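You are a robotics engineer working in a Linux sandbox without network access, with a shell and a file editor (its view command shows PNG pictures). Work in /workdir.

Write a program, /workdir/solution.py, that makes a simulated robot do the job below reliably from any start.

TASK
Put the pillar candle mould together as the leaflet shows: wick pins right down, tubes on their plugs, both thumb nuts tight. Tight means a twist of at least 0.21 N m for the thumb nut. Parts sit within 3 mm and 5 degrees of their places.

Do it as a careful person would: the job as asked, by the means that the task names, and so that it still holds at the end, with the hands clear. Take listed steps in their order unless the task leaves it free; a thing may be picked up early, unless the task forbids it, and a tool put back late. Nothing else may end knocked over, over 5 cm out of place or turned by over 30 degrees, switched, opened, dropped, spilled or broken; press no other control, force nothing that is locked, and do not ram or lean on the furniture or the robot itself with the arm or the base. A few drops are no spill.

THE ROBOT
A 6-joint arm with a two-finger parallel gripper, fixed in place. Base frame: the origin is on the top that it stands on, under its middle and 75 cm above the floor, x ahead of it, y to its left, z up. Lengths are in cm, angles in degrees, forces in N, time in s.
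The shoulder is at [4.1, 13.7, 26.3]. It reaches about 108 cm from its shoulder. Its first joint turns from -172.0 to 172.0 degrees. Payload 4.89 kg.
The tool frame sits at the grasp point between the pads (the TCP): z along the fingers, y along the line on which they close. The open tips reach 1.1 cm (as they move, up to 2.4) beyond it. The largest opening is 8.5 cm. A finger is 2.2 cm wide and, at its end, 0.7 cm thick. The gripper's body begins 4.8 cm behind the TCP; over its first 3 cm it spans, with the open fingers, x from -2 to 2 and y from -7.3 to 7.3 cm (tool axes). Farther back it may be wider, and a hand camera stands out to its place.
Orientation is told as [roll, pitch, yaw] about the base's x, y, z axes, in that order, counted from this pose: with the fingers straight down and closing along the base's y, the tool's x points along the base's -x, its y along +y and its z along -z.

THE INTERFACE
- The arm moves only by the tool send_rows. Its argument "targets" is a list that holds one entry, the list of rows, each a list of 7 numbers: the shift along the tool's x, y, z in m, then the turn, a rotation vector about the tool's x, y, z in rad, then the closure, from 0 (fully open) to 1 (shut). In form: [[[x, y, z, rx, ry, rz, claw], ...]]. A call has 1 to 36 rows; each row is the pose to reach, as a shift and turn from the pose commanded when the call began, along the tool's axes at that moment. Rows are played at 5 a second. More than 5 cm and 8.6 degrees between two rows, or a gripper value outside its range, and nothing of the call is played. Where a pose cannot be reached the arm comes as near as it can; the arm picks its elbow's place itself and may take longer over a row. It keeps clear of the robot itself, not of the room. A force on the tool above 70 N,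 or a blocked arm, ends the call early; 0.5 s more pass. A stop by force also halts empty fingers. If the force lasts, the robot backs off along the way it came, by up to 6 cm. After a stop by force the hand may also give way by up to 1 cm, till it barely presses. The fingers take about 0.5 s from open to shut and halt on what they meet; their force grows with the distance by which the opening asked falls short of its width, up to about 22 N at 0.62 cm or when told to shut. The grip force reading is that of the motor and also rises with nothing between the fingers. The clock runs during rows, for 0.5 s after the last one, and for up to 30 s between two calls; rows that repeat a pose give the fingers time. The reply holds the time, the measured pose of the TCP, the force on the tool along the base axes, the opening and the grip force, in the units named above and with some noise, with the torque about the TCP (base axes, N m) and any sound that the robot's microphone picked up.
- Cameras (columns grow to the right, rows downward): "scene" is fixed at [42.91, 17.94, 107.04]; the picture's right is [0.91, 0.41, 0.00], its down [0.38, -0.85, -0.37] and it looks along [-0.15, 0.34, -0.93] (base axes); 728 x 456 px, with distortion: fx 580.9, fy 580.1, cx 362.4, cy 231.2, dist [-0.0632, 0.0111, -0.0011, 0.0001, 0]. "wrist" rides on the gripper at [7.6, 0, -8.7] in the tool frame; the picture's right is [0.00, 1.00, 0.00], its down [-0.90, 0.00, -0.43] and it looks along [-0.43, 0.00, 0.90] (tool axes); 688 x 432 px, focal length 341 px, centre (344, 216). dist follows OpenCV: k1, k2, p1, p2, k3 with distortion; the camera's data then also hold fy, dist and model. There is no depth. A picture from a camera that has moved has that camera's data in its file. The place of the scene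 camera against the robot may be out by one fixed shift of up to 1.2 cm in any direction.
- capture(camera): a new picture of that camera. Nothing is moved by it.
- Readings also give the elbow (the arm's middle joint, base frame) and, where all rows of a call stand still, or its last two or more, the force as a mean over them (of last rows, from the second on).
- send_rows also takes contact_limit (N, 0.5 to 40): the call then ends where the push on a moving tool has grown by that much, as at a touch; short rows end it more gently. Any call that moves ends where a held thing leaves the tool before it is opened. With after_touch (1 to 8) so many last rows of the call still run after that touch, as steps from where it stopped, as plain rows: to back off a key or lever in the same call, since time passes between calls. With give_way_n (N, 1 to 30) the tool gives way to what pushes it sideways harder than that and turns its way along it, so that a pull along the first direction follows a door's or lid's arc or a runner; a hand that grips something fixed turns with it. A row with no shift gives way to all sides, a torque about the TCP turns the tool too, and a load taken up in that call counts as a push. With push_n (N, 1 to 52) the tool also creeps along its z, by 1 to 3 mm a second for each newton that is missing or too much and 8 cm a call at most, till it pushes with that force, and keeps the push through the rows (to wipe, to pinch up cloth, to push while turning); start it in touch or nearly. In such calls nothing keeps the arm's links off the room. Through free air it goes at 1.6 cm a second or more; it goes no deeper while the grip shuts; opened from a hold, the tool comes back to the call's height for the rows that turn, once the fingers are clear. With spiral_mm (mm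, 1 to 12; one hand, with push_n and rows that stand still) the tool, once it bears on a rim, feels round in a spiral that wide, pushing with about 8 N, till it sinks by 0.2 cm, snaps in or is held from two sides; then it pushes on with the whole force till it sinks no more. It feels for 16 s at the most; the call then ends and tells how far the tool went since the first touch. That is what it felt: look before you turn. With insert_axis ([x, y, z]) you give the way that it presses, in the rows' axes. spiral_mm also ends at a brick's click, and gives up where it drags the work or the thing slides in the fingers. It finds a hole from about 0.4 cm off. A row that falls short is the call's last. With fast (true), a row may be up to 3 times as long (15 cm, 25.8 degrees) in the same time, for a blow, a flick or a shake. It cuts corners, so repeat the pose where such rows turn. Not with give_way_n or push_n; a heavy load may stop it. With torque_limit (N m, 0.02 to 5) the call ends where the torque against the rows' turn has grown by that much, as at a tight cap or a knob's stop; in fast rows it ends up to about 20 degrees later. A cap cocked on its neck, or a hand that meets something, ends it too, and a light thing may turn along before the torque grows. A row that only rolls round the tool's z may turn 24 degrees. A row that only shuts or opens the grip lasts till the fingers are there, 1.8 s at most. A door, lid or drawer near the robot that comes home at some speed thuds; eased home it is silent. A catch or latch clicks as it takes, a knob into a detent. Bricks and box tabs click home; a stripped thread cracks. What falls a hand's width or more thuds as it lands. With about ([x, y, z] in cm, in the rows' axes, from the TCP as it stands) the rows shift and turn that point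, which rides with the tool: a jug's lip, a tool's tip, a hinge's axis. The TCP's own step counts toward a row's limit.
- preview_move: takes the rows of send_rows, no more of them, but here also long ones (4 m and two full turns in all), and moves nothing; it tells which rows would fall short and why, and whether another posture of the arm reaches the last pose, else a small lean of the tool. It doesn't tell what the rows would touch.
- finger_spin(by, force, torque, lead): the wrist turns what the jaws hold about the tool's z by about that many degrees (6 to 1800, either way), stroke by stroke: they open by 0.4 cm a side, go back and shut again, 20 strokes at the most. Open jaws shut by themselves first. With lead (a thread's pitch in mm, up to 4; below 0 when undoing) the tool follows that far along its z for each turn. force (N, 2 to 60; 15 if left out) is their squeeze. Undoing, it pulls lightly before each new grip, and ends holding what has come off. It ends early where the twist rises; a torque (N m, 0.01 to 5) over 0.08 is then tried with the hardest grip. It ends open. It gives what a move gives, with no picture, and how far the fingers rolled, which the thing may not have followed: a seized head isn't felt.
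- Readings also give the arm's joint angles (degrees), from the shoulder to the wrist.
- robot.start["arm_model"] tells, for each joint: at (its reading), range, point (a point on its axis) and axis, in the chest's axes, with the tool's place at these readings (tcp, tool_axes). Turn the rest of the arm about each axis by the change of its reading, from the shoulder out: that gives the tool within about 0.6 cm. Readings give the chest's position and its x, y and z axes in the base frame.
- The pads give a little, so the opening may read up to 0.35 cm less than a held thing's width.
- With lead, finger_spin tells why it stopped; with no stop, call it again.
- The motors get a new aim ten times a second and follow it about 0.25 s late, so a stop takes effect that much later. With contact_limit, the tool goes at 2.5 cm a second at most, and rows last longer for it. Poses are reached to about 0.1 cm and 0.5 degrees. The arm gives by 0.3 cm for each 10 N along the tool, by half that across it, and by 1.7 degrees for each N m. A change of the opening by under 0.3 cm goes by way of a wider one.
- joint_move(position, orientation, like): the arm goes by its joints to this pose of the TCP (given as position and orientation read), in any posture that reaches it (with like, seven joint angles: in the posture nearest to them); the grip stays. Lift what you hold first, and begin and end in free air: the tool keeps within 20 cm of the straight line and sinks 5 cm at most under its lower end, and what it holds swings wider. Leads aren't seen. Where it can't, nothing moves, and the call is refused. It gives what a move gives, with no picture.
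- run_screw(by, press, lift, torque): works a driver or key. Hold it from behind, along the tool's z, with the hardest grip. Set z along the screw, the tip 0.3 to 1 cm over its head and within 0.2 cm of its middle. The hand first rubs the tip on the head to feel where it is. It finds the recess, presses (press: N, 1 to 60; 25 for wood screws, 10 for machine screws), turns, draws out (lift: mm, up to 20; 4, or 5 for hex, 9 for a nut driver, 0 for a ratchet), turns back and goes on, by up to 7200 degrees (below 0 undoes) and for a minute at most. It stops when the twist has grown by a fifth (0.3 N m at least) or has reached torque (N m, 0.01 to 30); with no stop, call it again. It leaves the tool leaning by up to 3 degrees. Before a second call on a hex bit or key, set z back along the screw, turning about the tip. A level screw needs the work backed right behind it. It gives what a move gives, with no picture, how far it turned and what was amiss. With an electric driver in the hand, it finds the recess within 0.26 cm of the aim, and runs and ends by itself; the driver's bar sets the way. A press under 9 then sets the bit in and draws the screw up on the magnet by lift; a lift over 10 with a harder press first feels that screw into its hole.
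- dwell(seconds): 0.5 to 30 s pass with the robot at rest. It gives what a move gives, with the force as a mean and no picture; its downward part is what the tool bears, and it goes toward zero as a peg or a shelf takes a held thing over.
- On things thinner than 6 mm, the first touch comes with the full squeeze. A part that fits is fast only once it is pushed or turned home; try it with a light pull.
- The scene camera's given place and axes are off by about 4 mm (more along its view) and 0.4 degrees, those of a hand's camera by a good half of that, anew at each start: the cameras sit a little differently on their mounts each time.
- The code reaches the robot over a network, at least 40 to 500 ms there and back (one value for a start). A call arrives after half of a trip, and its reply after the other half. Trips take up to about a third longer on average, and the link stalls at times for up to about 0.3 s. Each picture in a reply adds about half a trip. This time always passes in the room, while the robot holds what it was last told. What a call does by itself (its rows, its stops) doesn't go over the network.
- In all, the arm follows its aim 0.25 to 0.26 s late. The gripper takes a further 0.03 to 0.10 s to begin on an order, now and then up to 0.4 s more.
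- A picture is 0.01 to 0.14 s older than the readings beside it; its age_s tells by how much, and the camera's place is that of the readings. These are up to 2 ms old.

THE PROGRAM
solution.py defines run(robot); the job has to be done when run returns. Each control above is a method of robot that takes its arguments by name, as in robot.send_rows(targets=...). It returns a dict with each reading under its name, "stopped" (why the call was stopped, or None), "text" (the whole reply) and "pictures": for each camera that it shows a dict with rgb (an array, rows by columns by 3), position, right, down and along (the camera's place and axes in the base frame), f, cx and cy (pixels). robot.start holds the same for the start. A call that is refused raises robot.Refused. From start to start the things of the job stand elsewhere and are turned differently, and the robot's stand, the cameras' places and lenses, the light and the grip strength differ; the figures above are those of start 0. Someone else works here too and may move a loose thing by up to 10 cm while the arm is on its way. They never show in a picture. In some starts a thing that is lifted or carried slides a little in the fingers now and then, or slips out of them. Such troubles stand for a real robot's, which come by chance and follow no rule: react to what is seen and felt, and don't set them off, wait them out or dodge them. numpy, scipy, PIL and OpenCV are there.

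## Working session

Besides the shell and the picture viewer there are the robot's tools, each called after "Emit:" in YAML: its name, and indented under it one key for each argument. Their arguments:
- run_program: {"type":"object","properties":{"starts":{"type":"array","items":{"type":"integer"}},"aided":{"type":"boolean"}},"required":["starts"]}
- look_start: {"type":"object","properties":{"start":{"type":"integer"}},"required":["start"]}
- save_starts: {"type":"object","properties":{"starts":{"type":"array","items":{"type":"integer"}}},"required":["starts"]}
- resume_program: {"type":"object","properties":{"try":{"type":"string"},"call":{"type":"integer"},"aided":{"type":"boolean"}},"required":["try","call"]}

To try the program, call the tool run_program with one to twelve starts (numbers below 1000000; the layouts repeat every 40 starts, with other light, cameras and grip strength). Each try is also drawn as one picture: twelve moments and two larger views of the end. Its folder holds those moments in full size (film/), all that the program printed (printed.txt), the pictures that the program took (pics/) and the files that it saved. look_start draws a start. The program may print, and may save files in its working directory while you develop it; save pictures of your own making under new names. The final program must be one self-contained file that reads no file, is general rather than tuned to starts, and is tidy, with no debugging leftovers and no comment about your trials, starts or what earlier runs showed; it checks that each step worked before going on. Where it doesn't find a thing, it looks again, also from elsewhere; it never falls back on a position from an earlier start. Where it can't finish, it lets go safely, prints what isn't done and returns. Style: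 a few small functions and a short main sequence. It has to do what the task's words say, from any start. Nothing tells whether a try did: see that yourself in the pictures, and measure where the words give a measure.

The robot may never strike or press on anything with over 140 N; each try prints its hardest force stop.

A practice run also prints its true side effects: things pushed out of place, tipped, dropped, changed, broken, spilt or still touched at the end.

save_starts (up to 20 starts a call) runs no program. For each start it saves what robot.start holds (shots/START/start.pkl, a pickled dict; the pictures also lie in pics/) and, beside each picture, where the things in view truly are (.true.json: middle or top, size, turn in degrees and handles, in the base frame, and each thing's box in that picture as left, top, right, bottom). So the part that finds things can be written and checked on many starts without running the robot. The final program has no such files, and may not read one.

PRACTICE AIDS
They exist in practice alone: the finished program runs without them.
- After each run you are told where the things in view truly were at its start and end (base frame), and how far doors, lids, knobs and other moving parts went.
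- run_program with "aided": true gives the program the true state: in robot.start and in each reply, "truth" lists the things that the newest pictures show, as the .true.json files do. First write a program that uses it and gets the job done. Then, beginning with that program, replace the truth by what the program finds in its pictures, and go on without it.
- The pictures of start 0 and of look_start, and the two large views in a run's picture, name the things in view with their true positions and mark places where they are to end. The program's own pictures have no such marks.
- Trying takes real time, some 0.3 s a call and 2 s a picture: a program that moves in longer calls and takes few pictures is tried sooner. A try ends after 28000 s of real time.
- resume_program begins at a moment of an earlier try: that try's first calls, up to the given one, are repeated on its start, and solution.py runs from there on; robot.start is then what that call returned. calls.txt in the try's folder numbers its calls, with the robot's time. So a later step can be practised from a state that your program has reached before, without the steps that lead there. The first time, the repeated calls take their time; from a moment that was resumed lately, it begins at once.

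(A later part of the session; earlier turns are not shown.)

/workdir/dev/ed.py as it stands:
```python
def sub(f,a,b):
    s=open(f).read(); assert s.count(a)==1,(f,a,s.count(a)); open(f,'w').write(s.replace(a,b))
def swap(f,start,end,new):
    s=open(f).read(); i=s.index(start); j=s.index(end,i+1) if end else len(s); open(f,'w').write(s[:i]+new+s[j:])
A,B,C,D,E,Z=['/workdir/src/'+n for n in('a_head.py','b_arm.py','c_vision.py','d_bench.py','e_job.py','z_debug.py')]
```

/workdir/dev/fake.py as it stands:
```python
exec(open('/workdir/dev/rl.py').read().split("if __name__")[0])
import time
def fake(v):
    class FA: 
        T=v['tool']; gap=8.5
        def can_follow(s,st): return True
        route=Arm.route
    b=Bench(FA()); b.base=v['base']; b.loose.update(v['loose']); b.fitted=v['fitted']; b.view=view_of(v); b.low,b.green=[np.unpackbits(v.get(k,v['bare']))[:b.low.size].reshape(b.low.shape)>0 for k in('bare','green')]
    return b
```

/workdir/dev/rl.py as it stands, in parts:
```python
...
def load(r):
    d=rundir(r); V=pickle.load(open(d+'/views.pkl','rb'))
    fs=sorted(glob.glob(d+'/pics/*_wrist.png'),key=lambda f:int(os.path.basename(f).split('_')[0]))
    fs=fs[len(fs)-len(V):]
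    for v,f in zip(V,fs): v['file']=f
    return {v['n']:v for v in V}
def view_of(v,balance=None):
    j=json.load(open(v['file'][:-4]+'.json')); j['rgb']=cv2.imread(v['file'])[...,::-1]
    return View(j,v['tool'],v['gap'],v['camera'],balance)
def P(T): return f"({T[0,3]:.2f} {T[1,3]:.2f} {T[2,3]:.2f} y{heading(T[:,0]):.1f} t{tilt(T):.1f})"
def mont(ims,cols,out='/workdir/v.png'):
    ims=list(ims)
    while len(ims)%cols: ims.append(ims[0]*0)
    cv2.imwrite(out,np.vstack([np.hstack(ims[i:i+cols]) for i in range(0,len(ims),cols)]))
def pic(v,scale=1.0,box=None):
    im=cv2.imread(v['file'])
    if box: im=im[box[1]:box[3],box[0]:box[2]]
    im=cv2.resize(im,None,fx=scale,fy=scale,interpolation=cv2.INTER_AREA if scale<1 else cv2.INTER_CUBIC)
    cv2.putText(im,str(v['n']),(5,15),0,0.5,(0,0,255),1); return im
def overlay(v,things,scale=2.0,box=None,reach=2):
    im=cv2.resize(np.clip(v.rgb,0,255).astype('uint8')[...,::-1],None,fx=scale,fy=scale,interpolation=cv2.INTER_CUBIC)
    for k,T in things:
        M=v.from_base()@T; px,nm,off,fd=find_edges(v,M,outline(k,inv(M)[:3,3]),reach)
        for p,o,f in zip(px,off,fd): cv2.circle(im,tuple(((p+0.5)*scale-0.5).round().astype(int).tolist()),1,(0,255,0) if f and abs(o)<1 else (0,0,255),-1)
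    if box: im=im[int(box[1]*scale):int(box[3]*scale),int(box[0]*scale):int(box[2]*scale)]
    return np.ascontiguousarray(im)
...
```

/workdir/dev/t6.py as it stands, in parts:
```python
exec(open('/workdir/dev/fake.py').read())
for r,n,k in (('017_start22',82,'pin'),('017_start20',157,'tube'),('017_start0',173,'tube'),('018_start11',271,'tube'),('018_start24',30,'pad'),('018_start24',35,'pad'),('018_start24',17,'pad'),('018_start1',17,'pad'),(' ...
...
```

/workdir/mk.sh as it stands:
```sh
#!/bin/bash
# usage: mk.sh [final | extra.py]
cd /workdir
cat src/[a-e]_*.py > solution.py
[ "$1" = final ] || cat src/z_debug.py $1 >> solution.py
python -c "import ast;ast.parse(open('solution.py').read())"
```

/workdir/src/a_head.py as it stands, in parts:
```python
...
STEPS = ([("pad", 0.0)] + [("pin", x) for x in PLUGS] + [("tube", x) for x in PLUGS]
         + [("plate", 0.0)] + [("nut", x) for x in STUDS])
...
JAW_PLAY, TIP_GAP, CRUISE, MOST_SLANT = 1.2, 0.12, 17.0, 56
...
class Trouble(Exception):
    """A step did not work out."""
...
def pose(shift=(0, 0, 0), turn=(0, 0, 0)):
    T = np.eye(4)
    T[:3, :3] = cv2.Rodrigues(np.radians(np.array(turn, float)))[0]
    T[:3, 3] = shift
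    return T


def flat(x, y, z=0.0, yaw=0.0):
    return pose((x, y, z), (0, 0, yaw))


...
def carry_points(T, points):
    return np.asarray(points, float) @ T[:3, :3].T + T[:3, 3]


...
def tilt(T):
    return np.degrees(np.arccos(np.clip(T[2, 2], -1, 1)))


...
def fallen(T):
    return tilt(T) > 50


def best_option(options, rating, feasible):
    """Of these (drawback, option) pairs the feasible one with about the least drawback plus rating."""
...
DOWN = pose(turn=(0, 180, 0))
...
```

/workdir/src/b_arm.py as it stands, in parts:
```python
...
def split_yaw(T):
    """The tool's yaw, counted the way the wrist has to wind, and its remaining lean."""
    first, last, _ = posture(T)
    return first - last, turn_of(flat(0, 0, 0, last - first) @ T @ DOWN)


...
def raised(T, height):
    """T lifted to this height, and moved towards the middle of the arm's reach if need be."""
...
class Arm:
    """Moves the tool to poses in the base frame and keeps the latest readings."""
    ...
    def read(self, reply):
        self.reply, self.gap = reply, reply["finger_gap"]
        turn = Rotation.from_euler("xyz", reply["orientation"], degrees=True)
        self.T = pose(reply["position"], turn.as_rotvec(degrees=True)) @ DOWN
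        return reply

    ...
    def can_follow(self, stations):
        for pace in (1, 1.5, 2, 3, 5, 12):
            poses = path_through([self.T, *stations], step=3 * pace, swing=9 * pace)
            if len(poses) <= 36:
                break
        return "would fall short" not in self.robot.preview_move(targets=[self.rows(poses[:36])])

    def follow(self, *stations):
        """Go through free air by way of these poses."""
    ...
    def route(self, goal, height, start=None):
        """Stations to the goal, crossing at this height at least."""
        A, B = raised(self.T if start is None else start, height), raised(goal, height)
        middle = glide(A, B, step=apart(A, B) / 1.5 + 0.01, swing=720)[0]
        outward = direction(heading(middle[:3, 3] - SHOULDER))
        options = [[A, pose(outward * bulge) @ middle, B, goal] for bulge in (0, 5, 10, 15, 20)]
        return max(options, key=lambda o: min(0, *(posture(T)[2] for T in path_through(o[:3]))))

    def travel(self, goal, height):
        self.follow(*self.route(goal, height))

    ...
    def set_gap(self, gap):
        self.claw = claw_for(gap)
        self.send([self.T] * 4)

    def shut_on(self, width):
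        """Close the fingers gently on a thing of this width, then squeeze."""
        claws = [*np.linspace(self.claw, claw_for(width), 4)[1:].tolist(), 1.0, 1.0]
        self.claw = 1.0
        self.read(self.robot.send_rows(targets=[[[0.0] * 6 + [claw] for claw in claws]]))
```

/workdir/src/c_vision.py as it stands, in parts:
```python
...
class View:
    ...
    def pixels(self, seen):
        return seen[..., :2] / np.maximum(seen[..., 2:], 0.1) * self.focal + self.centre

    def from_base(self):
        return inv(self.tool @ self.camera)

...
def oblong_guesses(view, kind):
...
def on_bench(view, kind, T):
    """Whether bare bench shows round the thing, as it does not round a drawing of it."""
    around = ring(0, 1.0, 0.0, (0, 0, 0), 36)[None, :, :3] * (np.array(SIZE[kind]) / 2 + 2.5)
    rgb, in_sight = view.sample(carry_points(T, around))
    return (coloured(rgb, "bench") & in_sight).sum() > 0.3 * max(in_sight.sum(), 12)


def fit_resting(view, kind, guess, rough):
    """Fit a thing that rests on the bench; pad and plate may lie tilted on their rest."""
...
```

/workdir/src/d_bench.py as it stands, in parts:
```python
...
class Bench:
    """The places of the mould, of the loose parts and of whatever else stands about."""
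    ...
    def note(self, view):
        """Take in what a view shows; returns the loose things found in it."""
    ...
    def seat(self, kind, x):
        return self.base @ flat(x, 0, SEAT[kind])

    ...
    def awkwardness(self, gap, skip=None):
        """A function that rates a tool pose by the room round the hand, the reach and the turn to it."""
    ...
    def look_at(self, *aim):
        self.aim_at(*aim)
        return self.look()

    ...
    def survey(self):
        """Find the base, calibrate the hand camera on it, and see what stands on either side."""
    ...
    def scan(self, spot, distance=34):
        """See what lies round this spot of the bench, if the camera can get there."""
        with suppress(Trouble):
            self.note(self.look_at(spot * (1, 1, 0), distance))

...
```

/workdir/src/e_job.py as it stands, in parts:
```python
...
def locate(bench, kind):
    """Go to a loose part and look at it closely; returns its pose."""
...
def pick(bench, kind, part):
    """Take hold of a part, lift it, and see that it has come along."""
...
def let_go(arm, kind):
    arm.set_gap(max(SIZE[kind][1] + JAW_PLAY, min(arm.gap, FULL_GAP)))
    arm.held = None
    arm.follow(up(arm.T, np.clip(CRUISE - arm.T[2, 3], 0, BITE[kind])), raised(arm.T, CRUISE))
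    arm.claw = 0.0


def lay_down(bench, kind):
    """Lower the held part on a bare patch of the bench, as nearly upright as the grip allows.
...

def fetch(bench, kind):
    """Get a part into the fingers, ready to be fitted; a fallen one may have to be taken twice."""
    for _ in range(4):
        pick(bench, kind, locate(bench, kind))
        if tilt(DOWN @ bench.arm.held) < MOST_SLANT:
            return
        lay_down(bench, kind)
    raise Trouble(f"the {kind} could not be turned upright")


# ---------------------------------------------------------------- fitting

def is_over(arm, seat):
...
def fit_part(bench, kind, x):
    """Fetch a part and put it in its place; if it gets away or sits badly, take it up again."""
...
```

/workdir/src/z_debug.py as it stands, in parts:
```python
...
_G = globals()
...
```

```bash
cd /workdir; ./sm 022; cat runs/022_start22/log.txt | cut -c1-200 | grep -v "every row\|taken$\|TRUE \(pad\|pin\|nut\|base\|rest\|block\)" | sed -n '1,12p;62,150p'
```

```text
== 022_start22:  0.03 tube; 0.00 tube; 2.78 2.77 2.79 2.76 2.77 2.77 2.74 2.73 2.75 2.75 !! TROUBLE in insert the tube does not go down -0.01 laid tube #123 -0.03 tube;
    TRUE tube [16.7, -72.0, 3.8] y 55.0 t 0 [0.0, 7.5]
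    TRUE tube [26.2, -72.2, 2.1] y -52.0 t 90 [-0.2, 4.3]
    TRUE tube [40.4, -74.6, 3.8] y 168.0 t 0 [0.0, 7.5]
  #2 set_gap<let_go<recover 295.4 [28.21, -61.83, 23.08] [0.0, -0.3, -89.9] F [0.7, -0.4, 0.4] Tq [0.03, 0.01, 0.03] gap 5.38 mF[-0.03, 0.21, 0.12]
  #3 follow<let_go<recover 296.9 [28.21, -61.83, 23.08] [0.0, -0.3, -89.9] F [0.3, -0.7, -0.2] Tq [-0.01, -0.02, 0.0] gap 5.38 mF[0.04, -0.02, 0.14]
  #5 follow<travel<aim_at 299.8 [30.69, -67.87, 23.1] [-0.1, 14.9, -100.1] F [-0.2, 0.0, 0.3] Tq [0.01, 0.0, 0.03] gap 8.53 mF[-0.04, -0.06, 0.19]
   saw block(30.29 -84.25 -0.00 y169.7 t0.0) tube(40.36 -74.64 0.00 y-0.0 t0.0) tube(29.26 -70.41 2.05 y34.0 t90.0) nut(35.71 -53.83 -0.00 y0.0 t0.0)
   grasp tube (16.57 -72.06 0.00 y0.0 t0.0) held [ 0.    0.   -5.94][ 0. -0.  0.] room 8.2 clear 1.50
  #8 follow<locate<fetch 303.3 [16.6, -72.05, 13.59] [0.2, 0.1, -104.9] F [0.3, -0.5, 0.4] Tq [-0.01, 0.0, 0.03] gap 8.53 mF[0.07, -0.2, -0.54]
   saw block(30.33 -84.30 -0.00 y170.0 t0.0) tube(16.65 -72.03 0.00 y0.0 t0.0) tube(29.32 -69.67 2.05 y38.0 t90.0)
   grasp tube (16.65 -72.03 0.00 y0.0 t0.0) held [ 0.    0.   -5.94][ 0. -0.  0.] room 8.2 clear 1.66
  #11 follow<pick<fetch 305.8 [16.7, -72.0, 10.8] [0.2, 0.1, -104.9] F [-0.6, 0.5, 1.4] Tq [-0.03, 0.0, -0.01] gap 5.3 mF[0.0, -0.04, -0.42]
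  #47 settle<insert<fit_part 371.1 [22.8, -49.51, 9.79] [0.0, 0.3, -120.3] F [0.4, 0.2, -0.8] Tq [0.01, 0.0, 0.01] gap 4.13
    TRUE tube [22.8, -49.6, 7.6] y -177.0 t 0 [3.9, 11.4]
  #48 settle<insert<fit_part 372.3 [22.95, -49.58, 9.66] [0.0, 0.3, -120.3] F [0.3, 0.4, -0.6] Tq [0.02, -0.01, 0.01] gap 4.13
    TRUE tube [22.9, -49.6, 7.5] y -177.0 t 0 [3.8, 11.3]
  #49 settle<insert<fit_part 373.4 [22.79, -49.49, 9.8] [0.0, 0.3, -120.3] F [0.0, -0.5, -1.0] Tq [0.01, 0.01, 0.02] gap 4.13
    TRUE tube [22.8, -49.6, 7.6] y -177.0 t 0 [3.9, 11.4]
  #50 settle<insert<fit_part 374.6 [22.83, -49.6, 9.77] [0.0, 0.3, -120.3] F [0.5, 0.0, -0.1] Tq [0.0, 0.01, -0.03] gap 4.13
  #51 settle<insert<fit_part 375.7 [22.98, -49.51, 9.78] [0.0, 0.3, -120.3] F [0.5, -0.1, -0.7] Tq [0.03, 0.0, 0.01] gap 4.13
    TRUE tube [23.0, -49.6, 7.6] y -177.0 t 0 [3.9, 11.4]
  #52 settle<insert<fit_part 376.8 [22.88, -49.58, 9.76] [0.0, 0.3, -120.3] F [-0.3, 0.1, -0.5] Tq [-0.02, 0.0, -0.01] gap 4.13
    TRUE tube [22.9, -49.6, 7.6] y -177.0 t 0 [3.9, 11.4]
  #53 lower_to<insert<fit_part 379.2 [22.85, -49.5, 8.67] [0.0, 0.3, -120.3] F [-0.6, 1.2, 5.1] Tq [0.05, -0.02, 0.0] gap 4.13 mF[-0.26, 0.67, 2.09]
    TRUE tube [22.8, -49.5, 6.6] y -177.0 t 0 [2.8, 10.3]
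  #54 lower_to<insert<fit_part 380.5 [22.85, -49.5, 8.67] [0.0, 0.3, -120.3] F [-0.8, 0.6, 6.1] Tq [0.05, -0.03, 0.01] gap 4.13 mF[-0.07, 1.22, 5.48]
* left 0.00
  #55 set_gap<let_go<insert 382.6 [22.85, -49.49, 8.67] [0.0, 0.3, -120.3] F [-0.9, 0.0, 0.3] Tq [0.0, -0.02, -0.02] gap 5.33 mF[-0.17, 0.21, 0.13]
  #56 follow<let_go<insert 384.4 [22.93, -49.53, 16.82] [0.0, 0.4, -120.3] F [-0.2, -0.2, -1.0] Tq [0.02, 0.01, -0.01] gap 5.33 mF[0.12, 0.41, 0.64]
  #58 follow<travel<aim_at 387.8 [22.81, -49.61, 19.49] [0.0, 14.9, -140.0] F [-1.2, -0.4, 0.3] Tq [-0.03, -0.01, 0.0] gap 8.51 mF[-0.17, 0.01, -0.24]
   insp base [ 0.01 -0.03  0.  ][-0.   -0.    0.03] m0.97
   insp tube [-0.06  0.02 -0.01][-0. -0. -0.] m0.73
* ok tube #59
  #61 follow<travel<aim_at 392.0 [24.08, -73.94, 14.86] [0.2, 25.1, -140.0] F [-0.6, -0.2, -1.2] Tq [-0.01, 0.01, -0.01] gap 8.51 mF[-0.07, -0.41, -0.12]
   saw block(30.30 -84.24 -0.00 y170.0 t0.0) tube(29.46 -69.95 2.05 y40.0 t90.0)
   grasp tube (29.46 -69.95 2.05 y40.0 t90.0) held [-3.8   0.   -4.41][ 0. 45.  0.] room 4.8 clear 1.38
  #64 follow<pick<fetch 396.1 [25.06, -73.77, 7.43] [0.0, 45.0, -139.9] F [0.6, -0.4, -0.4] Tq [0.01, 0.01, 0.01] gap 5.32 mF[-0.07, 0.11, -0.67]
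  #65 feel<pick<fetch 399.3 [24.98, -73.52, 2.63] [0.0, 45.0, -139.9] F [-0.4, 0.1, 0.9] Tq [-0.01, 0.01, -0.03] gap 5.32
  #66 settle<pick<fetch 400.4 [25.0, -73.7, 2.47] [0.0, 45.0, -139.9] F [0.2, 0.2, -0.3] Tq [-0.01, -0.02, -0.03] gap 5.32
  #67 shut_on<pick<fetch 402.6 [24.99, -73.71, 2.5] [0.0, 45.0, -139.9] F [-0.9, 0.4, 0.7] Tq [-0.01, 0.01, 0.0] gap 4.08 mF[-0.19, 0.14, 0.32]
    TRUE tube [26.5, -72.4, 2.0] y -50.0 t 90 [-0.3, 4.4]
  #68 follow<pick<fetch 404.1 [24.97, -73.63, 5.38] [0.0, 45.0, -139.9] F [0.1, 0.1, -1.0] Tq [-0.03, 0.0, -0.02] gap 4.08 mF[0.12, -0.07, -0.6]
    TRUE tube [26.5, -72.3, 4.9] y -51.0 t 90 [2.6, 7.3]
   inhand tube [-3.81  0.   -4.45][ 0. 45.  0.] d0.00 #69
* picked tube [-3.81  0.   -4.45][ 0. 45.  0.] #69
  #71 follow<insert<fit_part 412.8 [23.46, -58.84, 23.15] [1.7, -31.7, 134.5] F [-0.3, -0.8, -1.4] Tq [-0.03, 0.0, -0.02] gap 4.01 mF[-0.09, 0.3, -0.45]
    TRUE tube [23.4, -58.9, 21.1] y 149.0 t 12 [16.8, 25.3]
  #72 follow<insert<fit_part 415.1 [23.01, -56.16, 23.02] [-0.3, -45.0, 120.1] F [0.3, -0.1, 0.2] Tq [0.02, 0.0, 0.03] gap 4.01 mF[-0.13, 0.35, -0.38]
    TRUE tube [22.8, -55.8, 21.0] y 133.0 t 1 [17.2, 24.8]
    TRUE plate [22.5, -12.4, 1.8] y -11.0 t 7 [0.0, 3.6]
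   inhand tube [-3.81  0.   -4.45][ 0. 45.  0.] d0.00 #73
  #74 feel<insert<fit_part 421.4 [22.97, -56.24, 11.46] [-0.3, -44.9, 120.0] F [0.2, -1.2, 0.6] Tq [-0.02, -0.01, 0.0] gap 4.01 stopped in row 26 TOUCH
    TRUE tube [22.7, -55.8, 9.4] y 133.0 t 1 [5.6, 13.2]
  #75 lower_to<insert<fit_part 425.7 [22.97, -56.24, 11.43] [0.0, -44.7, 119.8] F [-0.5, 2.5, 6.2] Tq [-0.23, -0.02, -0.06] gap 4.01 mF[-1.02, 1.52, 4.99]
* left 2.78
  #76 feel<insert<fit_part 427.1 [22.92, -56.16, 11.73] [-0.3, -45.0, 120.1] F [0.1, -0.4, -0.1] Tq [-0.02, -0.02, -0.01] gap 4.01
    TRUE tube [22.7, -55.7, 9.7] y 133.0 t 1 [5.9, 13.5]
   inhand tube [-3.81  0.   -4.45][ 0. 45.  0.] d0.00 #77
  #78 feel<insert<fit_part 428.8 [22.95, -56.23, 11.44] [0.3, -44.9, 119.6] F [-0.1, -0.5, 0.0] Tq [-0.04, -0.01, -0.07] gap 4.01 stopped in row 3: TOUCH
    TRUE tube [22.7, -55.8, 9.4] y 133.0 t 1 [5.6, 13.2]
  #79 lower_to<insert<fit_part 433.1 [22.99, -56.21, 11.42] [0.7, -44.6, 119.3] F [-1.4, 2.1, 6.3] Tq [-0.26, 0.03, -0.04] gap 4.01 mF[-1.73, 1.22, 5.25]
* left 2.77
  #80 feel<insert<fit_part 434.4 [23.08, -56.14, 11.73] [0.4, -44.9, 119.6] F [-0.5, -0.6, -0.4] Tq [-0.04, 0.0, -0.01] gap 4.01
    TRUE tube [22.8, -55.7, 9.7] y 133.0 t 2 [5.9, 13.5]
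   inhand tube [-3.81  0.   -4.45][ 0. 45.  0.] d0.00 #81
  #82 feel<insert<fit_part 436.1 [23.0, -56.27, 11.47] [0.4, -44.9, 119.6] F [-0.3, 0.0, 0.1] Tq [-0.03, -0.01, 0.04] gap 4.01 stopped in row 3: TOUCH
    TRUE tube [22.7, -55.9, 9.4] y 133.0 t 2 [5.6, 13.2]
  #83 lower_to<insert<fit_part 440.4 [23.0, -56.26, 11.44] [0.7, -44.7, 119.3] F [-0.6, 0.8, 4.7] Tq [-0.19, 0.01, -0.05] gap 4.01 mF[-0.7, 1.41, 4.73]
    TRUE tube [22.7, -55.9, 9.4] y 133.0 t 1 [5.6, 13.2]
* left 2.79
  #84 feel<insert<fit_part 441.7 [23.05, -56.21, 11.72] [0.4, -44.9, 119.6] F [0.5, 0.3, -1.0] Tq [0.03, 0.0, -0.01] gap 4.01
    TRUE tube [22.8, -55.8, 9.7] y 133.0 t 2 [5.9, 13.5]
   inhand tube [-3.81  0.   -4.45][ 0. 45.  0.] d0.00 #85
  #86 feel<insert<fit_part 443.5 [23.03, -56.21, 11.48] [0.4, -44.9, 119.6] F [-0.1, 0.8, 0.0] Tq [-0.04, 0.01, 0.0] gap 4.01 stopped in row 3: TOUCH
    TRUE tube [22.8, -55.8, 9.4] y 133.0 t 1 [5.6, 13.2]
  #87 lower_to<insert<fit_part 447.8 [22.95, -56.26, 11.41] [0.7, -44.7, 119.3] F [-2.3, 0.5, 5.5] Tq [-0.18, -0.04, -0.07] gap 4.01 mF[-1.63, 0.93, 4.7]
    TRUE tube [22.7, -55.9, 9.4] y 133.0 t 1 [5.6, 13.2]
* left 2.76
  #88 feel<insert<fit_part 449.2 [22.98, -56.25, 11.62] [0.4, -44.9, 119.6] F [0.5, -0.2, -0.4] Tq [-0.01, 0.0, 0.01] gap 4.01
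    TRUE tube [22.7, -55.8, 9.6] y 133.0 t 2 [5.8, 13.4]
   inhand tube [-3.81  0.   -4.45][ 0. 45.  0.] d0.00 #89
  #90 feel<insert<fit_part 450.8 [22.94, -56.21, 11.45] [-0.3, -44.9, 120.1] F [-0.8, 0.4, 1.0] Tq [-0.07, -0.01, -0.01] gap 4.01 stopped in row 3: TOUCH
    TRUE tube [22.7, -55.8, 9.4] y 133.0 t 1 [5.6, 13.2]
  #91 lower_to<insert<fit_part 455.1 [22.93, -56.22, 11.42] [0.0, -44.6, 119.8] F [-1.4, 1.8, 5.8] Tq [-0.2, 0.0, -0.1] gap 4.01 mF[-0.72, 1.56, 5.11]
* left 2.77
  #92 feel<insert<fit_part 456.5 [22.89, -56.14, 11.77] [-0.4, -44.9, 120.1] F [0.1, 0.4, -0.1] Tq [0.0, 0.01, 0.0] gap 4.01
    TRUE tube [22.7, -55.7, 9.7] y 133.0 t 1 [5.9, 13.5]
   inhand tube [-3.81  0.   -4.45][ 0. 45.  0.] d0.00 #93
  #94 feel<insert<fit_part 458.2 [22.94, -56.22, 11.44] [-0.3, -44.9, 120.1] F [-0.8, -0.2, -0.1] Tq [-0.01, -0.01, -0.04] gap 4.01 stopped in row 3: TOUCH
    TRUE tube [22.7, -55.8, 9.4] y 133.0 t 1 [5.6, 13.2]
  #95 lower_to<insert<fit_part 462.5 [22.94, -56.22, 11.42] [-0.1, -44.7, 119.9] F [-1.6, 1.6, 4.0] Tq [-0.17, -0.02, -0.06] gap 4.01 mF[-0.84, 1.55, 5.14]
* left 2.77
  #96 feel<insert<fit_part 463.8 [23.0, -56.28, 11.7] [-0.4, -44.9, 120.1] F [0.5, 0.3, -1.2] Tq [-0.04, 0.0, 0.0] gap 4.01
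    TRUE tube [22.7, -55.9, 9.7] y 133.0 t 1 [5.9, 13.5]
   inhand tube [-3.81  0.   -4.45][ 0. 45.  0.] d0.00 #97
  #98 feel<insert<fit_part 465.6 [22.9, -56.19, 11.38] [-0.1, -44.7, 119.9] F [-0.7, 0.1, -0.2] Tq [-0.05, 0.0, -0.03] gap 4.01 stopped in row 3: TOUCH
    TRUE tube [22.7, -55.8, 9.3] y 133.0 t 1 [5.5, 13.1]
  #99 lower_to<insert<fit_part 469.7 [22.89, -56.18, 11.39] [0.3, -44.9, 119.9] F [-2.7, 1.2, 4.8] Tq [-0.22, -0.07, -0.13] gap 4.01 mF[-3.11, 0.88, 5.35]
    TRUE tube [22.6, -55.8, 9.3] y 134.0 t 1 [5.5, 13.1]
* left 2.74
  #100 feel<insert<fit_part 471.1 [22.88, -56.2, 11.61] [-0.1, -45.2, 120.4] F [0.1, -0.2, -1.1] Tq [0.01, 0.0, -0.03] gap 4.01
```

View /workdir/runs/022_start22/film.png

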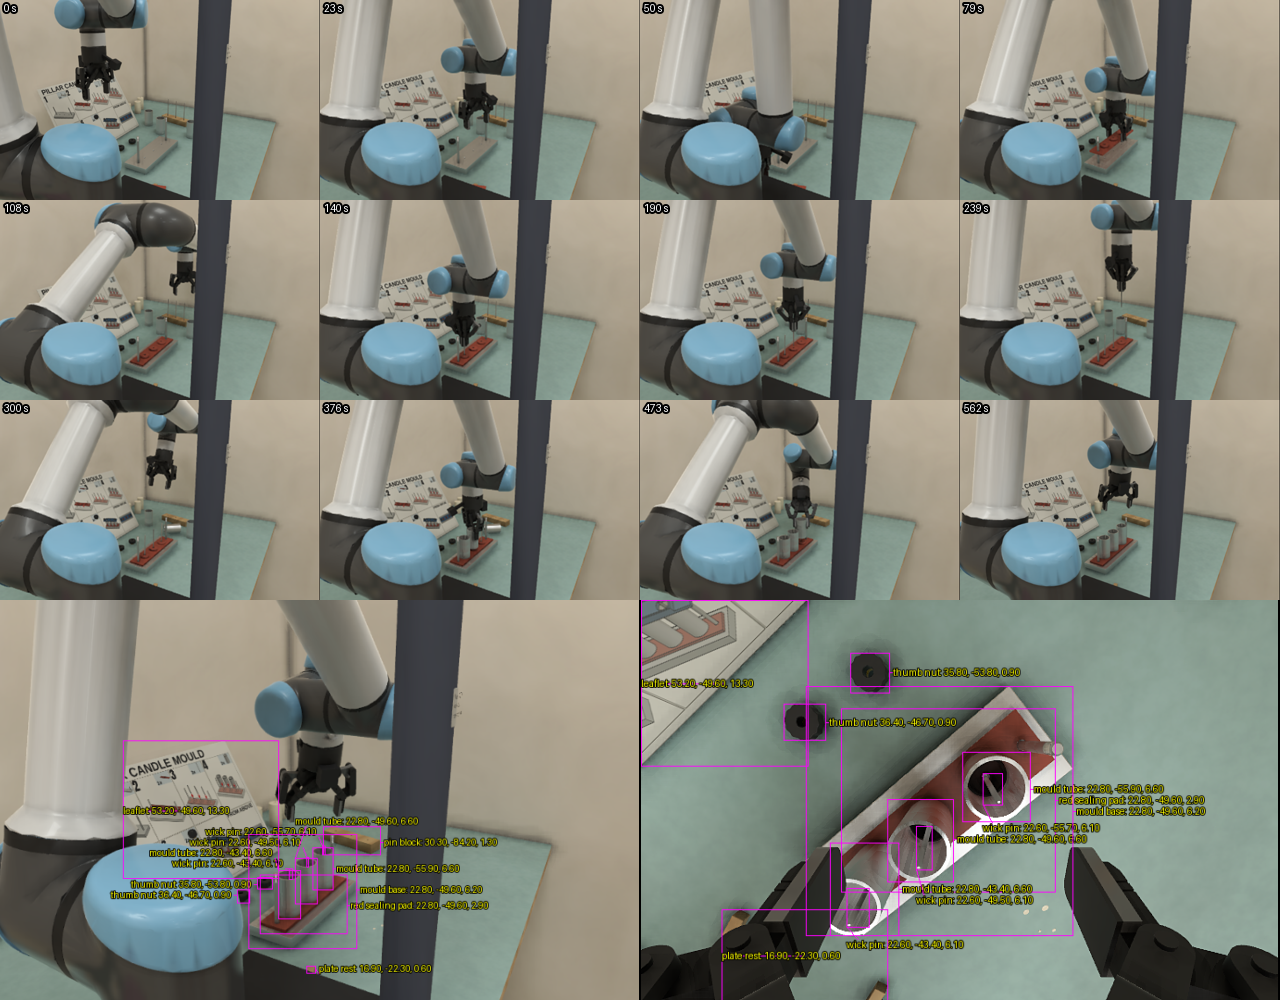

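```bash
cd /workdir && cat > /tmp/e.py <<'EOF'
exec(open('dev/ed.py').read())
swap(E,'def fetch(','# ---------------------------------------------------------------- fitting','''def fetch(bench, kind):
    """Get a part into the fingers. One that has fallen over is first stood up, unless it is a pin."""
    for _ in range(5):
        part = locate(bench, kind)
        pick(bench, kind, part)
        if not fallen(part) or kind == "pin" and tilt(DOWN @ bench.arm.held) < MOST_SLANT:
            return
        lay_down(bench, kind)
    raise Trouble(f"the {kind} could not be turned upright")


''')
EOF
python /tmp/e.py
cat > dev/x_drop.py <<'EOF'

def _dev(robot):
    bench = Bench(Arm(robot)); arm = bench.arm
    bench.survey()
    rng = np.random.default_rng(int(abs(bench.base[0, 3]) * 1000))
    real, done = _G['insert'], set()
    def insert(bench, kind, seat, mouth):
        key = (kind, round(seat[0, 3] / 3), round(seat[1, 3] / 3))
        if kind == 'pin' and key not in done and len(done) < 3 and mouth != 2.0:
            done.add(key)
            arm.follow(raised(pose((*rng.normal(0, 1.5, 2), 0)) @ arm.T, rng.uniform(15, 21)))
            arm.set_gap(3); arm.shut_on(0.4)
            raise Trouble('TEST RELEASE')
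        return real(bench, kind, seat, mouth)
    _G['insert'] = insert
    for kind, x in STEPS[:4]:
        fit_part(bench, kind, x)
EOF
cat > dev/x_nutdrop.py <<'EOF'

def _dev(robot):
    bench = Bench(Arm(robot)); arm = bench.arm
    bench.survey()
    rng = np.random.default_rng(int(abs(bench.base[0, 3]) * 1000))
    for nut, lean in zip(list(bench.loose['nut']), (25, 55)):
        bench.loose['nut'] = [nut]
        pick(bench, 'nut', locate(bench, 'nut'))
        spot = (bench.base @ flat(rng.uniform(-8, 8), -11 * np.sign(carry_points(inv(bench.base), nut[:3, 3])[1])))[:3, 3]
        h = rng.uniform(8, 16)
        opts = [(0, flat(*spot[:2], h, yaw) @ pose(turn=(lean, 0, 0)) @ DOWN) for yaw in range(0, 360, 20)]
        T = best_option(opts, bench.awkwardness(6), lambda T: arm.can_follow(arm.route(T, 22)))
        arm.travel(T, 22)
        arm.set_gap(4.5); arm.held = None
        let_go(arm, 'nut')
        bench.scan(spot)
        bench.note(bench.look_at(spot, 24, range(0, 360, 20), (25, 10, -5)))
        bench.note(bench.look_at(spot, 20, [split_yaw(arm.T)[0] + 90, split_yaw(arm.T)[0] - 90], (25, 10, -5)))
EOF
./mk.sh dev/x_nutdrop.py
```

```text
(no output)
```

Emit:
run_program:
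  starts: [1,7,17,21]
  aided: true

```text
start 1: the program ran to its end; ended at 113 s after 68 calls; force stops 0; side effects: none; picture: runs/023_start1/film.png
truly, at the start (base frame, cm): red sealing pad middle [3.1, 36.3, 1.9], turned 157.0 degrees; blue pouring plate middle [-0.6, 27.5, 1.9], turned 157.0 degrees; wick pin middle [52.3, 65.5, 6.1], turned 32.0 degrees; mould tube middle [37.6, 48.7, 3.8], turned -101.0 degrees; wick pin middle [49.7, 69.8, 6.1], turned 32.0 degrees; mould tube middle [39.4, 63.7, 3.8], turned 22.0 degrees; wick pin middle [47.0, 74.0, 6.1], turned 32.0 degrees; mould tube middle [32.5, 75.8, 3.8], turned -41.0 degrees; thumb nut middle [14.5, 62.6, 0.9], turned 125.0 degrees; thumb nut middle [27.8, 70.4, 0.9], turned -121.0 degrees
truly, at the end (base frame, cm): red sealing pad middle [3.1, 36.3, 1.9], turned 157.0 degrees; blue pouring plate middle [-0.6, 27.5, 1.9], turned 157.0 degrees; wick pin middle [52.3, 65.5, 6.1], turned 32.0 degrees; mould tube middle [37.6, 48.7, 3.8], turned -101.0 degrees; wick pin middle [49.7, 69.8, 6.1], turned 32.0 degrees; mould tube middle [39.4, 63.7, 3.8], turned 22.0 degrees; wick pin middle [47.0, 74.0, 6.1], turned 32.0 degrees; mould tube middle [32.5, 75.8, 3.8], turned -41.0 degrees; thumb nut middle [23.3, 42.6, 0.9], turned -156.0 degrees; thumb nut middle [29.3, 47.7, 0.9], turned 80.0 degrees; mould base middle [19.0, 51.2, 6.2], turned 45.0 degrees; pin block middle [49.6, 69.8, 1.3], turned 32.0 degrees; plate rest middle [1.2, 31.9, 0.6], turned 67.0 degrees; leaflet middle [-3.5, 68.4, 13.3], turned 41.0 degrees

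start 7: the program ran to its end; ended at 122 s after 69 calls; force stops 0; side effects: none; picture: runs/023_start7/film.png
truly, at the start (base frame, cm): red sealing pad middle [22.0, -25.0, 1.9], turned -6.0 degrees; blue pouring plate middle [22.9, -15.5, 1.9], turned -6.0 degrees; wick pin middle [16.4, -85.4, 6.1], turned -84.0 degrees; mould tube middle [4.2, -59.4, 3.8], turned -168.0 degrees; wick pin middle [21.4, -84.9, 6.1], turned -84.0 degrees; mould tube middle [28.0, -74.6, 3.8], turned -9.0 degrees; wick pin middle [26.3, -84.3, 6.1], turned -84.0 degrees; mould tube middle [36.3, -76.3, 3.8], turned 52.0 degrees; thumb nut middle [37.2, -52.3, 0.9], turned 73.0 degrees; thumb nut middle [34.0, -66.4, 0.9], turned 162.0 degrees; leaflet middle [53.2, -49.6, 13.3], turned -90.0 degrees; plate rest middle [22.5, -20.2, 0.6], turned -96.0 degrees; mould base middle [22.8, -49.6, 6.2], turned -90.0 degrees
truly, at the end (base frame, cm): red sealing pad middle [22.0, -25.0, 1.9], turned -6.0 degrees; blue pouring plate middle [22.9, -15.5, 1.9], turned -6.0 degrees; wick pin middle [16.4, -85.4, 6.1], turned -84.0 degrees; mould tube middle [4.2, -59.4, 3.8], turned -168.0 degrees; wick pin middle [21.4, -84.9, 6.1], turned -84.0 degrees; mould tube middle [28.0, -74.6, 3.8], turned -9.0 degrees; wick pin middle [26.3, -84.3, 6.1], turned -84.0 degrees; mould tube middle [36.3, -76.3, 3.8], turned 52.0 degrees; thumb nut middle [0.3, -46.5, 0.9], turned 70.0 degrees; thumb nut middle [-2.7, -22.9, 0.9], turned 71.0 degrees; mould base middle [22.8, -49.6, 6.2], turned -90.0 degrees; plate rest middle [22.5, -20.2, 0.6], turned -96.0 degrees; pin block middle [21.5, -84.8, 1.3], turned -84.0 degrees; leaflet middle [53.2, -49.6, 13.3],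 turned -90.0 degrees

start 17: the program ran to its end; ended at 109 s after 68 calls; force stops 0; side effects: none; picture: runs/023_start17/film.png
truly, at the start (base frame, cm): red sealing pad middle [25.2, -27.8, 1.9], turned 26.0 degrees; blue pouring plate middle [40.0, -9.8, 0.7], turned 144.0 degrees; wick pin middle [25.7, -86.9, 6.1], turned -52.0 degrees; mould tube middle [11.7, -74.2, 3.8], turned -124.0 degrees; wick pin middle [29.6, -83.8, 6.1], turned -52.0 degrees; mould tube middle [29.4, -69.8, 3.8], turned 129.0 degrees; wick pin middle [33.6, -80.7, 6.1], turned -52.0 degrees; mould tube middle [51.3, -77.3, 3.8], turned 57.0 degrees; thumb nut middle [40.9, -59.6, 0.9], turned 81.0 degrees; thumb nut middle [43.6, -73.7, 0.9], turned 169.0 degrees; mould base middle [27.8, -49.6, 6.2], turned -90.0 degrees; plate rest middle [21.4, -23.1, 0.6], turned -73.0 degrees
truly, at the end (base frame, cm): red sealing pad middle [25.2, -27.8, 1.9], turned 26.0 degrees; blue pouring plate middle [40.0, -9.8, 0.7], turned 144.0 degrees; wick pin middle [25.7, -86.9, 6.1], turned -52.0 degrees; mould tube middle [11.7, -74.2, 3.8], turned -124.0 degrees; wick pin middle [29.6, -83.8, 6.1], turned -52.0 degrees; mould tube middle [29.5, -69.9, 3.8], turned 129.0 degrees; wick pin middle [33.6, -80.7, 6.1], turned -52.0 degrees; mould tube middle [51.3, -77.3, 3.8], turned 57.0 degrees; thumb nut middle [26.4, -67.7, 1.4], turned -78.0 degrees; thumb nut middle [3.1, -55.7, 1.4], turned 81.0 degrees; mould base middle [27.8, -49.6, 6.2], turned -90.0 degrees; plate rest middle [21.4, -23.1, 0.6], turned -73.0 degrees; pin block middle [29.7, -83.7, 1.3], turned -52.0 degrees; leaflet middle [58.0, -48.3, 13.3], turned -91.0 degrees

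start 21: the program ran to its end; ended at 27 s after 14 calls; force stops 0; side effects: none; picture: runs/023_start21/film.png
truly, at the start (base frame, cm): red sealing pad middle [2.3, 36.2, 1.9], turned 115.0 degrees; blue pouring plate middle [-14.9, 36.0, 1.3], turned -46.0 degrees; wick pin middle [42.6, 76.2, 6.1], turned 83.0 degrees; mould tube middle [43.8, 57.8, 3.8], turned 115.0 degrees; wick pin middle [37.6, 76.8, 6.1], turned 83.0 degrees; mould tube middle [30.6, 66.9, 3.8], turned 64.0 degrees; wick pin middle [32.7, 77.5, 6.1], turned 83.0 degrees; mould tube middle [21.0, 86.2, 3.8], turned -53.0 degrees; thumb nut middle [5.8, 55.5, 0.9], turned -8.0 degrees; thumb nut middle [18.6, 67.0, 0.9], turned 144.0 degrees; plate rest middle [-2.0, 34.2, 0.6], turned 25.0 degrees; leaflet middle [-0.7, 70.7, 13.3], turned 44.0 degrees; mould base middle [19.0, 51.2, 6.2], turned 45.0 degrees
truly, at the end (base frame, cm): red sealing pad middle [2.3, 36.2, 1.9], turned 115.0 degrees; blue pouring plate middle [-14.9, 36.0, 1.3], turned -46.0 degrees; wick pin middle [42.6, 76.2, 6.1], turned 83.0 degrees; mould tube middle [43.8, 57.8, 3.8], turned 115.0 degrees; wick pin middle [37.6, 76.8, 6.1], turned 83.0 degrees; mould tube middle [30.6, 66.9, 3.8], turned 64.0 degrees; wick pin middle [32.7, 77.5, 6.1], turned 83.0 degrees; mould tube middle [21.0, 86.2, 3.8], turned -53.0 degrees; thumb nut middle [5.8, 55.5, 0.9], turned -8.0 degrees; thumb nut middle [18.6, 67.0, 0.9], turned 144.0 degrees
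!! ENDED the pictures of the mould base do not agree
```

```bash
cd /workdir && grep -v TRUE runs/023_start21/log.txt | cut -c1-300; for r in 1 7 17; do echo == $r; grep -A14 "set_gap<_dev" runs/023_start$r/log.txt | grep "TRUE nut\|set_gap<_dev\|saw" | cut -c1-160; done; ls runs/023_start17/pics | head -50 | paste -sd' '; cat dev/rl.py
```

```text
  #1 follow<travel<find_base 4.2 [20.08, 43.69, 32.95] [-0.1, 8.2, 72.1] F [-0.2, 0.7, 0.4] Tq [-0.02, 0.02, -0.05] gap 8.53 mF[0.07, -0.19, 0.11]
  #2 look<find_base<survey taken
   saw block(37.27 76.18 -0.00 y172.3 t0.0) tube(30.43 66.38 -0.00 y0.0 t0.0) nut(18.51 66.55 -0.00 y0.0 t0.0) nut(5.77 55.18 -0.00 y0.0 t0.0) pin(42.22 75.51 0.60 y172.3 t0.0) pin(37.27 76.18 0.60 y172.3 t0.0) pin(32.31 76.85 0.60 y172.3 t0.0)
  #3 can_follow<best_option<aim_at every row is in reach
  #4 follow<travel<aim_at 10.6 [52.58, 28.26, 26.45] [-15.6, 21.8, -29.7] F [0.5, 0.0, -0.2] Tq [0.01, 0.02, -0.01] gap 8.53 mF[0.06, -0.2, -0.25]
  #5 look<look_at<survey taken
  #6 can_follow<best_option<aim_at every row is in reach
  #7 follow<travel<aim_at 14.8 [47.66, 24.63, 14.57] [-0.1, 2.9, -63.0] F [0.4, -0.3, -0.9] Tq [-0.01, -0.01, -0.03] gap 8.53 mF[0.11, 0.15, -0.16]
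  #8 look<look_at<survey taken
  #9 can_follow<best_option<aim_at every row is in reach
  #10 follow<travel<aim_at 22.5 [46.55, 20.06, 13.87] [-15.3, 2.8, 117.1] F [-0.5, 0.0, 0.4] Tq [-0.02, -0.03, 0.01] gap 8.53 mF[0.51, -0.07, -0.37]
  #11 look<look_at<survey taken
  #12 can_follow<best_option<aim_at every row is in reach
  #13 follow<travel<aim_at 26.6 [46.89, 23.79, 27.24] [0.2, 21.9, 152.8] F [0.5, -0.2, 0.4] Tq [-0.03, -0.02, 0.02] gap 8.53 mF[-0.16, 0.15, 0.07]
  #14 look<look_at<survey taken
* calib [-0.45 -0.17  0.7 ][-0.05 -0.32  0.22] base(48.45 22.81 0.00 y44.7 t0.0) m0.12
!! ENDED the pictures of the mould base do not agree
== 1
  #33 set_gap<_dev<run 59.9 [25.59, 42.2, 10.22] [24.9, 0.3, -160.2] F [-0.2, 0.4, -0.2] Tq [0.01, 0.05, 0.01] gap 4.45 mF[0.26, 0.11, 0.19]
    TRUE nut [29.3, 47.7, 0.9] y 80.0 t 180 [0.0, 1.7]
   saw pad(3.13 36.53 2.30 y156.6 t175.5) tube(37.61 48.77 0.00 y0.0 t0.0) nut(14.52 62.71 -0.00 y0.0 t0.0)
   saw nut(14.52 62.68 -0.00 y0.0 t0.0)
  #57 set_gap<_dev<run 95.8 [31.83, 48.5, 15.02] [55.0, 0.0, 99.7] F [0.6, -0.4, 0.0] Tq [-0.03, -0.04, -0.04] gap 4.47 mF[-0.1, 0.22, 0.03]
    TRUE nut [23.3, 42.6, 0.9] y -156.0 t 180 [0.0, 1.7]
   saw pad(2.58 36.20 0.95 y156.9 t1.3) block(49.66 69.89 0.00 y121.5 t0.0) tube(37.55 48.74 0.00 y-0.0 t0.0) pin(52.27 65.62 0.60 y121.5 t0.0) pin(49.66 69.89 
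   saw tube(37.58 48.71 0.00 y-0.0 t0.0) nut(29.30 47.65 0.00 y-0.0 t0.0)
== 7
  #33 set_gap<_dev<run 63.1 [11.66, -55.4, 15.37] [25.1, 0.0, 20.2] F [0.8, -0.6, -0.1] Tq [-0.01, 0.0, -0.01] gap 4.49 mF[0.09, 0.0, 0.01] heard: thud
    TRUE nut [0.3, -46.5, 0.9] y 70.0 t 180 [0.0, 1.7]
   saw block(21.57 -84.84 -0.00 y6.4 t0.0) tube(28.08 -74.58 -0.00 y0.0 t0.0) tube(4.18 -59.41 -0.00 y0.0 t0.0) pin(16.61 -85.40 0.60 y6.4 t0.0) pin(21.57 -84.8
   saw tube(4.16 -59.45 0.00 y-0.0 t0.0)
  #58 set_gap<_dev<run 103.9 [11.75, -44.7, 14.62] [55.2, -0.2, -0.2] F [-1.5, -0.2, -0.2] Tq [0.0, -0.03, -0.01] gap 4.5 mF[0.05, -0.16, -0.17]
    TRUE nut [-2.7, -22.9, 0.9] y 71.0 t 180 [0.0, 1.7]
   saw pad(21.92 -24.99 1.30 y174.6 t1.2) tube(4.23 -59.46 0.00 y-0.0 t0.0)
   saw pad(21.96 -25.11 1.38 y173.9 t0.5) tube(4.23 -59.47 0.00 y-0.0 t0.0)
== 17
  #33 set_gap<_dev<run 58.8 [16.8, -52.55, 9.84] [24.9, 0.2, 20.3] F [-0.4, 0.3, -0.4] Tq [-0.01, 0.0, 0.02] gap 4.48 mF[0.14, 0.02, -0.32]
    TRUE nut [3.1, -55.7, 1.4] y 81.0 t 90 [-0.6, 3.3]
   saw pad(25.26 -27.71 1.23 y25.7 t0.3) block(29.75 -83.75 -0.00 y38.2 t0.0) tube(29.46 -69.85 -0.00 y0.0 t0.0) tube(11.65 -74.22 0.00 y-0.0 t0.0) nut(40.91 -5
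   saw 
  #57 set_gap<_dev<run 94.4 [16.77, -49.18, 14.48] [55.3, 0.1, -20.2] F [-0.3, 0.8, 1.2] Tq [0.0, 0.01, 0.0] gap 4.57 mF[0.09, -0.29, -0.09] heard: thud
    TRUE nut [26.4, -67.6, 1.4] y -78.0 t 90 [-0.5, 3.3]
    TRUE nut [26.4, -67.7, 1.4] y -78.0 t 90 [-0.6, 3.3]
   saw pad(25.25 -27.74 1.24 y25.8 t0.4) tube(11.66 -74.24 -0.00 y0.0 t0.0)
   saw pad(25.24 -27.75 1.24 y26.0 t0.3)
000_scene.json 000_scene.png 000_wrist.json 000_wrist.png 002_wrist.json 002_wrist.png 007_wrist.json 007_wrist.png 010_wrist.json 010_wrist.png 014_wrist.json 014_wrist.png 017_wrist.json 017_wrist.png 021_wrist.json 021_wrist.png 025_wrist.json 025_wrist.png 029_wrist.json 029_wrist.png 037_wrist.json 037_wrist.png 047_wrist.json 047_wrist.png 050_wrist.json 050_wrist.png 054_wrist.json 054_wrist.png 057_wrist.json 057_wrist.png 066_wrist.json 066_wrist.png 076_wrist.json 076_wrist.png 079_wrist.json 079_wrist.png 083_wrist.json 083_wrist.png
import pickle,glob,json,os,sys,re
exec(''.join(open(f).read() for f in sorted(glob.glob('/workdir/src/[a-y]_*.py'))))
np.set_printoptions(precision=2,suppress=True,linewidth=170)
def rundir(r): return glob.glob(f'/workdir/runs/{r}' if '_' in r else f'/workdir/runs/{r}_*')[0]
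def load(r):
    d=rundir(r); V=pickle.load(open(d+'/views.pkl','rb'))
    fs=sorted(glob.glob(d+'/pics/*_wrist.png'),key=lambda f:int(os.path.basename(f).split('_')[0]))
    fs=fs[len(fs)-len(V):]
    for v,f in zip(V,fs): v['file']=f
    return {v['n']:v for v in V}
def view_of(v,balance=None):
    j=json.load(open(v['file'][:-4]+'.json')); j['rgb']=cv2.imread(v['file'])[...,::-1]
    return View(j,v['tool'],v['gap'],v['camera'],balance)
def P(T): return f"({T[0,3]:.2f} {T[1,3]:.2f} {T[2,3]:.2f} y{heading(T[:,0]):.1f} t{tilt(T):.1f})"
def mont(ims,cols,out='/workdir/v.png'):
    ims=list(ims)
    while len(ims)%cols: ims.append(ims[0]*0)
    cv2.imwrite(out,np.vstack([np.hstack(ims[i:i+cols]) for i in range(0,len(ims),cols)]))
def pic(v,scale=1.0,box=None):
    im=cv2.imread(v['file'])
    if box: im=im[box[1]:box[3],box[0]:box[2]]
    im=cv2.resize(im,None,fx=scale,fy=scale,interpolation=cv2.INTER_AREA if scale<1 else cv2.INTER_CUBIC)
    cv2.putText(im,str(v['n']),(5,15),0,0.5,(0,0,255),1); return im
def overlay(v,things,scale=2.0,box=None,reach=2):
    im=cv2.resize(np.clip(v.rgb,0,255).astype('uint8')[...,::-1],None,fx=scale,fy=scale,interpolation=cv2.INTER_CUBIC)
    for k,T in things:
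        M=v.from_base()@T; px,nm,off,fd=find_edges(v,M,outline(k,inv(M)[:3,3]),reach)
        for p,o,f in zip(px,off,fd): cv2.circle(im,tuple(((p+0.5)*scale-0.5).round().astype(int).tolist()),1,(0,255,0) if f and abs(o)<1 else (0,0,255),-1)
    if box: im=im[int(box[1]*scale):int(box[3]*scale),int(box[0]*scale):int(box[2]*scale)]
    return np.ascontiguousarray(im)
if __name__=='__main__':
    # rl.py RUN cols scale [box=l,t,r,b] callnos...
    V=load(sys.argv[1]); a=sys.argv[4:]; box=None
    if a and ',' in a[0]: box=[int(x) for x in a.pop(0).split(',')]
    mont([pic(V[int(n)],float(sys.argv[3]),box) for n in a or V],int(sys.argv[2]))
```

```bash
cd /workdir && python - <<'EOF'
exec(open('/workdir/dev/fake.py').read())
V=load('023_start21'); v=view_of(V[2])
gs=list(oblong_guesses(v,'base'))
fits=[fit_resting(v,'base',T,True) for T in gs]
for g,(T,m) in zip(gs,fits): print(P(g),P(T),m,on_bench(v,'base',T))
im=overlay(v,[('base',T) for T,m in fits],1.0)
ims=[]
for r in('023_start1','023_start7','023_start17'):
    V=load(r)
    for n,x in V.items():
        if x['by']!='look_at' or n<33: continue
        w=view_of(x)
        for t in x['truth']:
            if t['name']=='nut':
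                p=w.pixels(carry_points(w.from_base(),t['centre'])); d=norm(carry_points(w.from_base(),t['centre']))
                if d<27 and 40<p[0]<648 and 40<p[1]<392:
                    c=pic(x,2.15,[int(p[0])-40,int(p[1])-40,int(p[0])+40,int(p[1])+40]); cv2.putText(c,f"t{t['tilt']} d{d:.0f}",(5,165),0,0.5,(0,255,255),1); ims.append(c)
print(len(ims))
mont(ims,4); a=cv2.imread('v.png'); 
cv2.imwrite('v.png',np.vstack([im,a]))
EOF
```

```text
(50.14 24.77 0.00 y45.0 t0.0) (50.32 24.92 0.00 y45.2 t0.0) 0.8875 True
(48.62 23.25 0.00 y45.0 t0.0) (48.44 23.03 -0.00 y45.2 t0.0) 0.92 True
(51.67 26.30 0.00 y45.0 t0.0) (51.69 26.29 0.00 y45.1 t0.0) 0.632183908045977 True
(18.77 50.90 0.00 y45.0 t0.0) (18.90 50.92 -0.00 y44.9 t0.0) 0.8662790697674418 True
9
```

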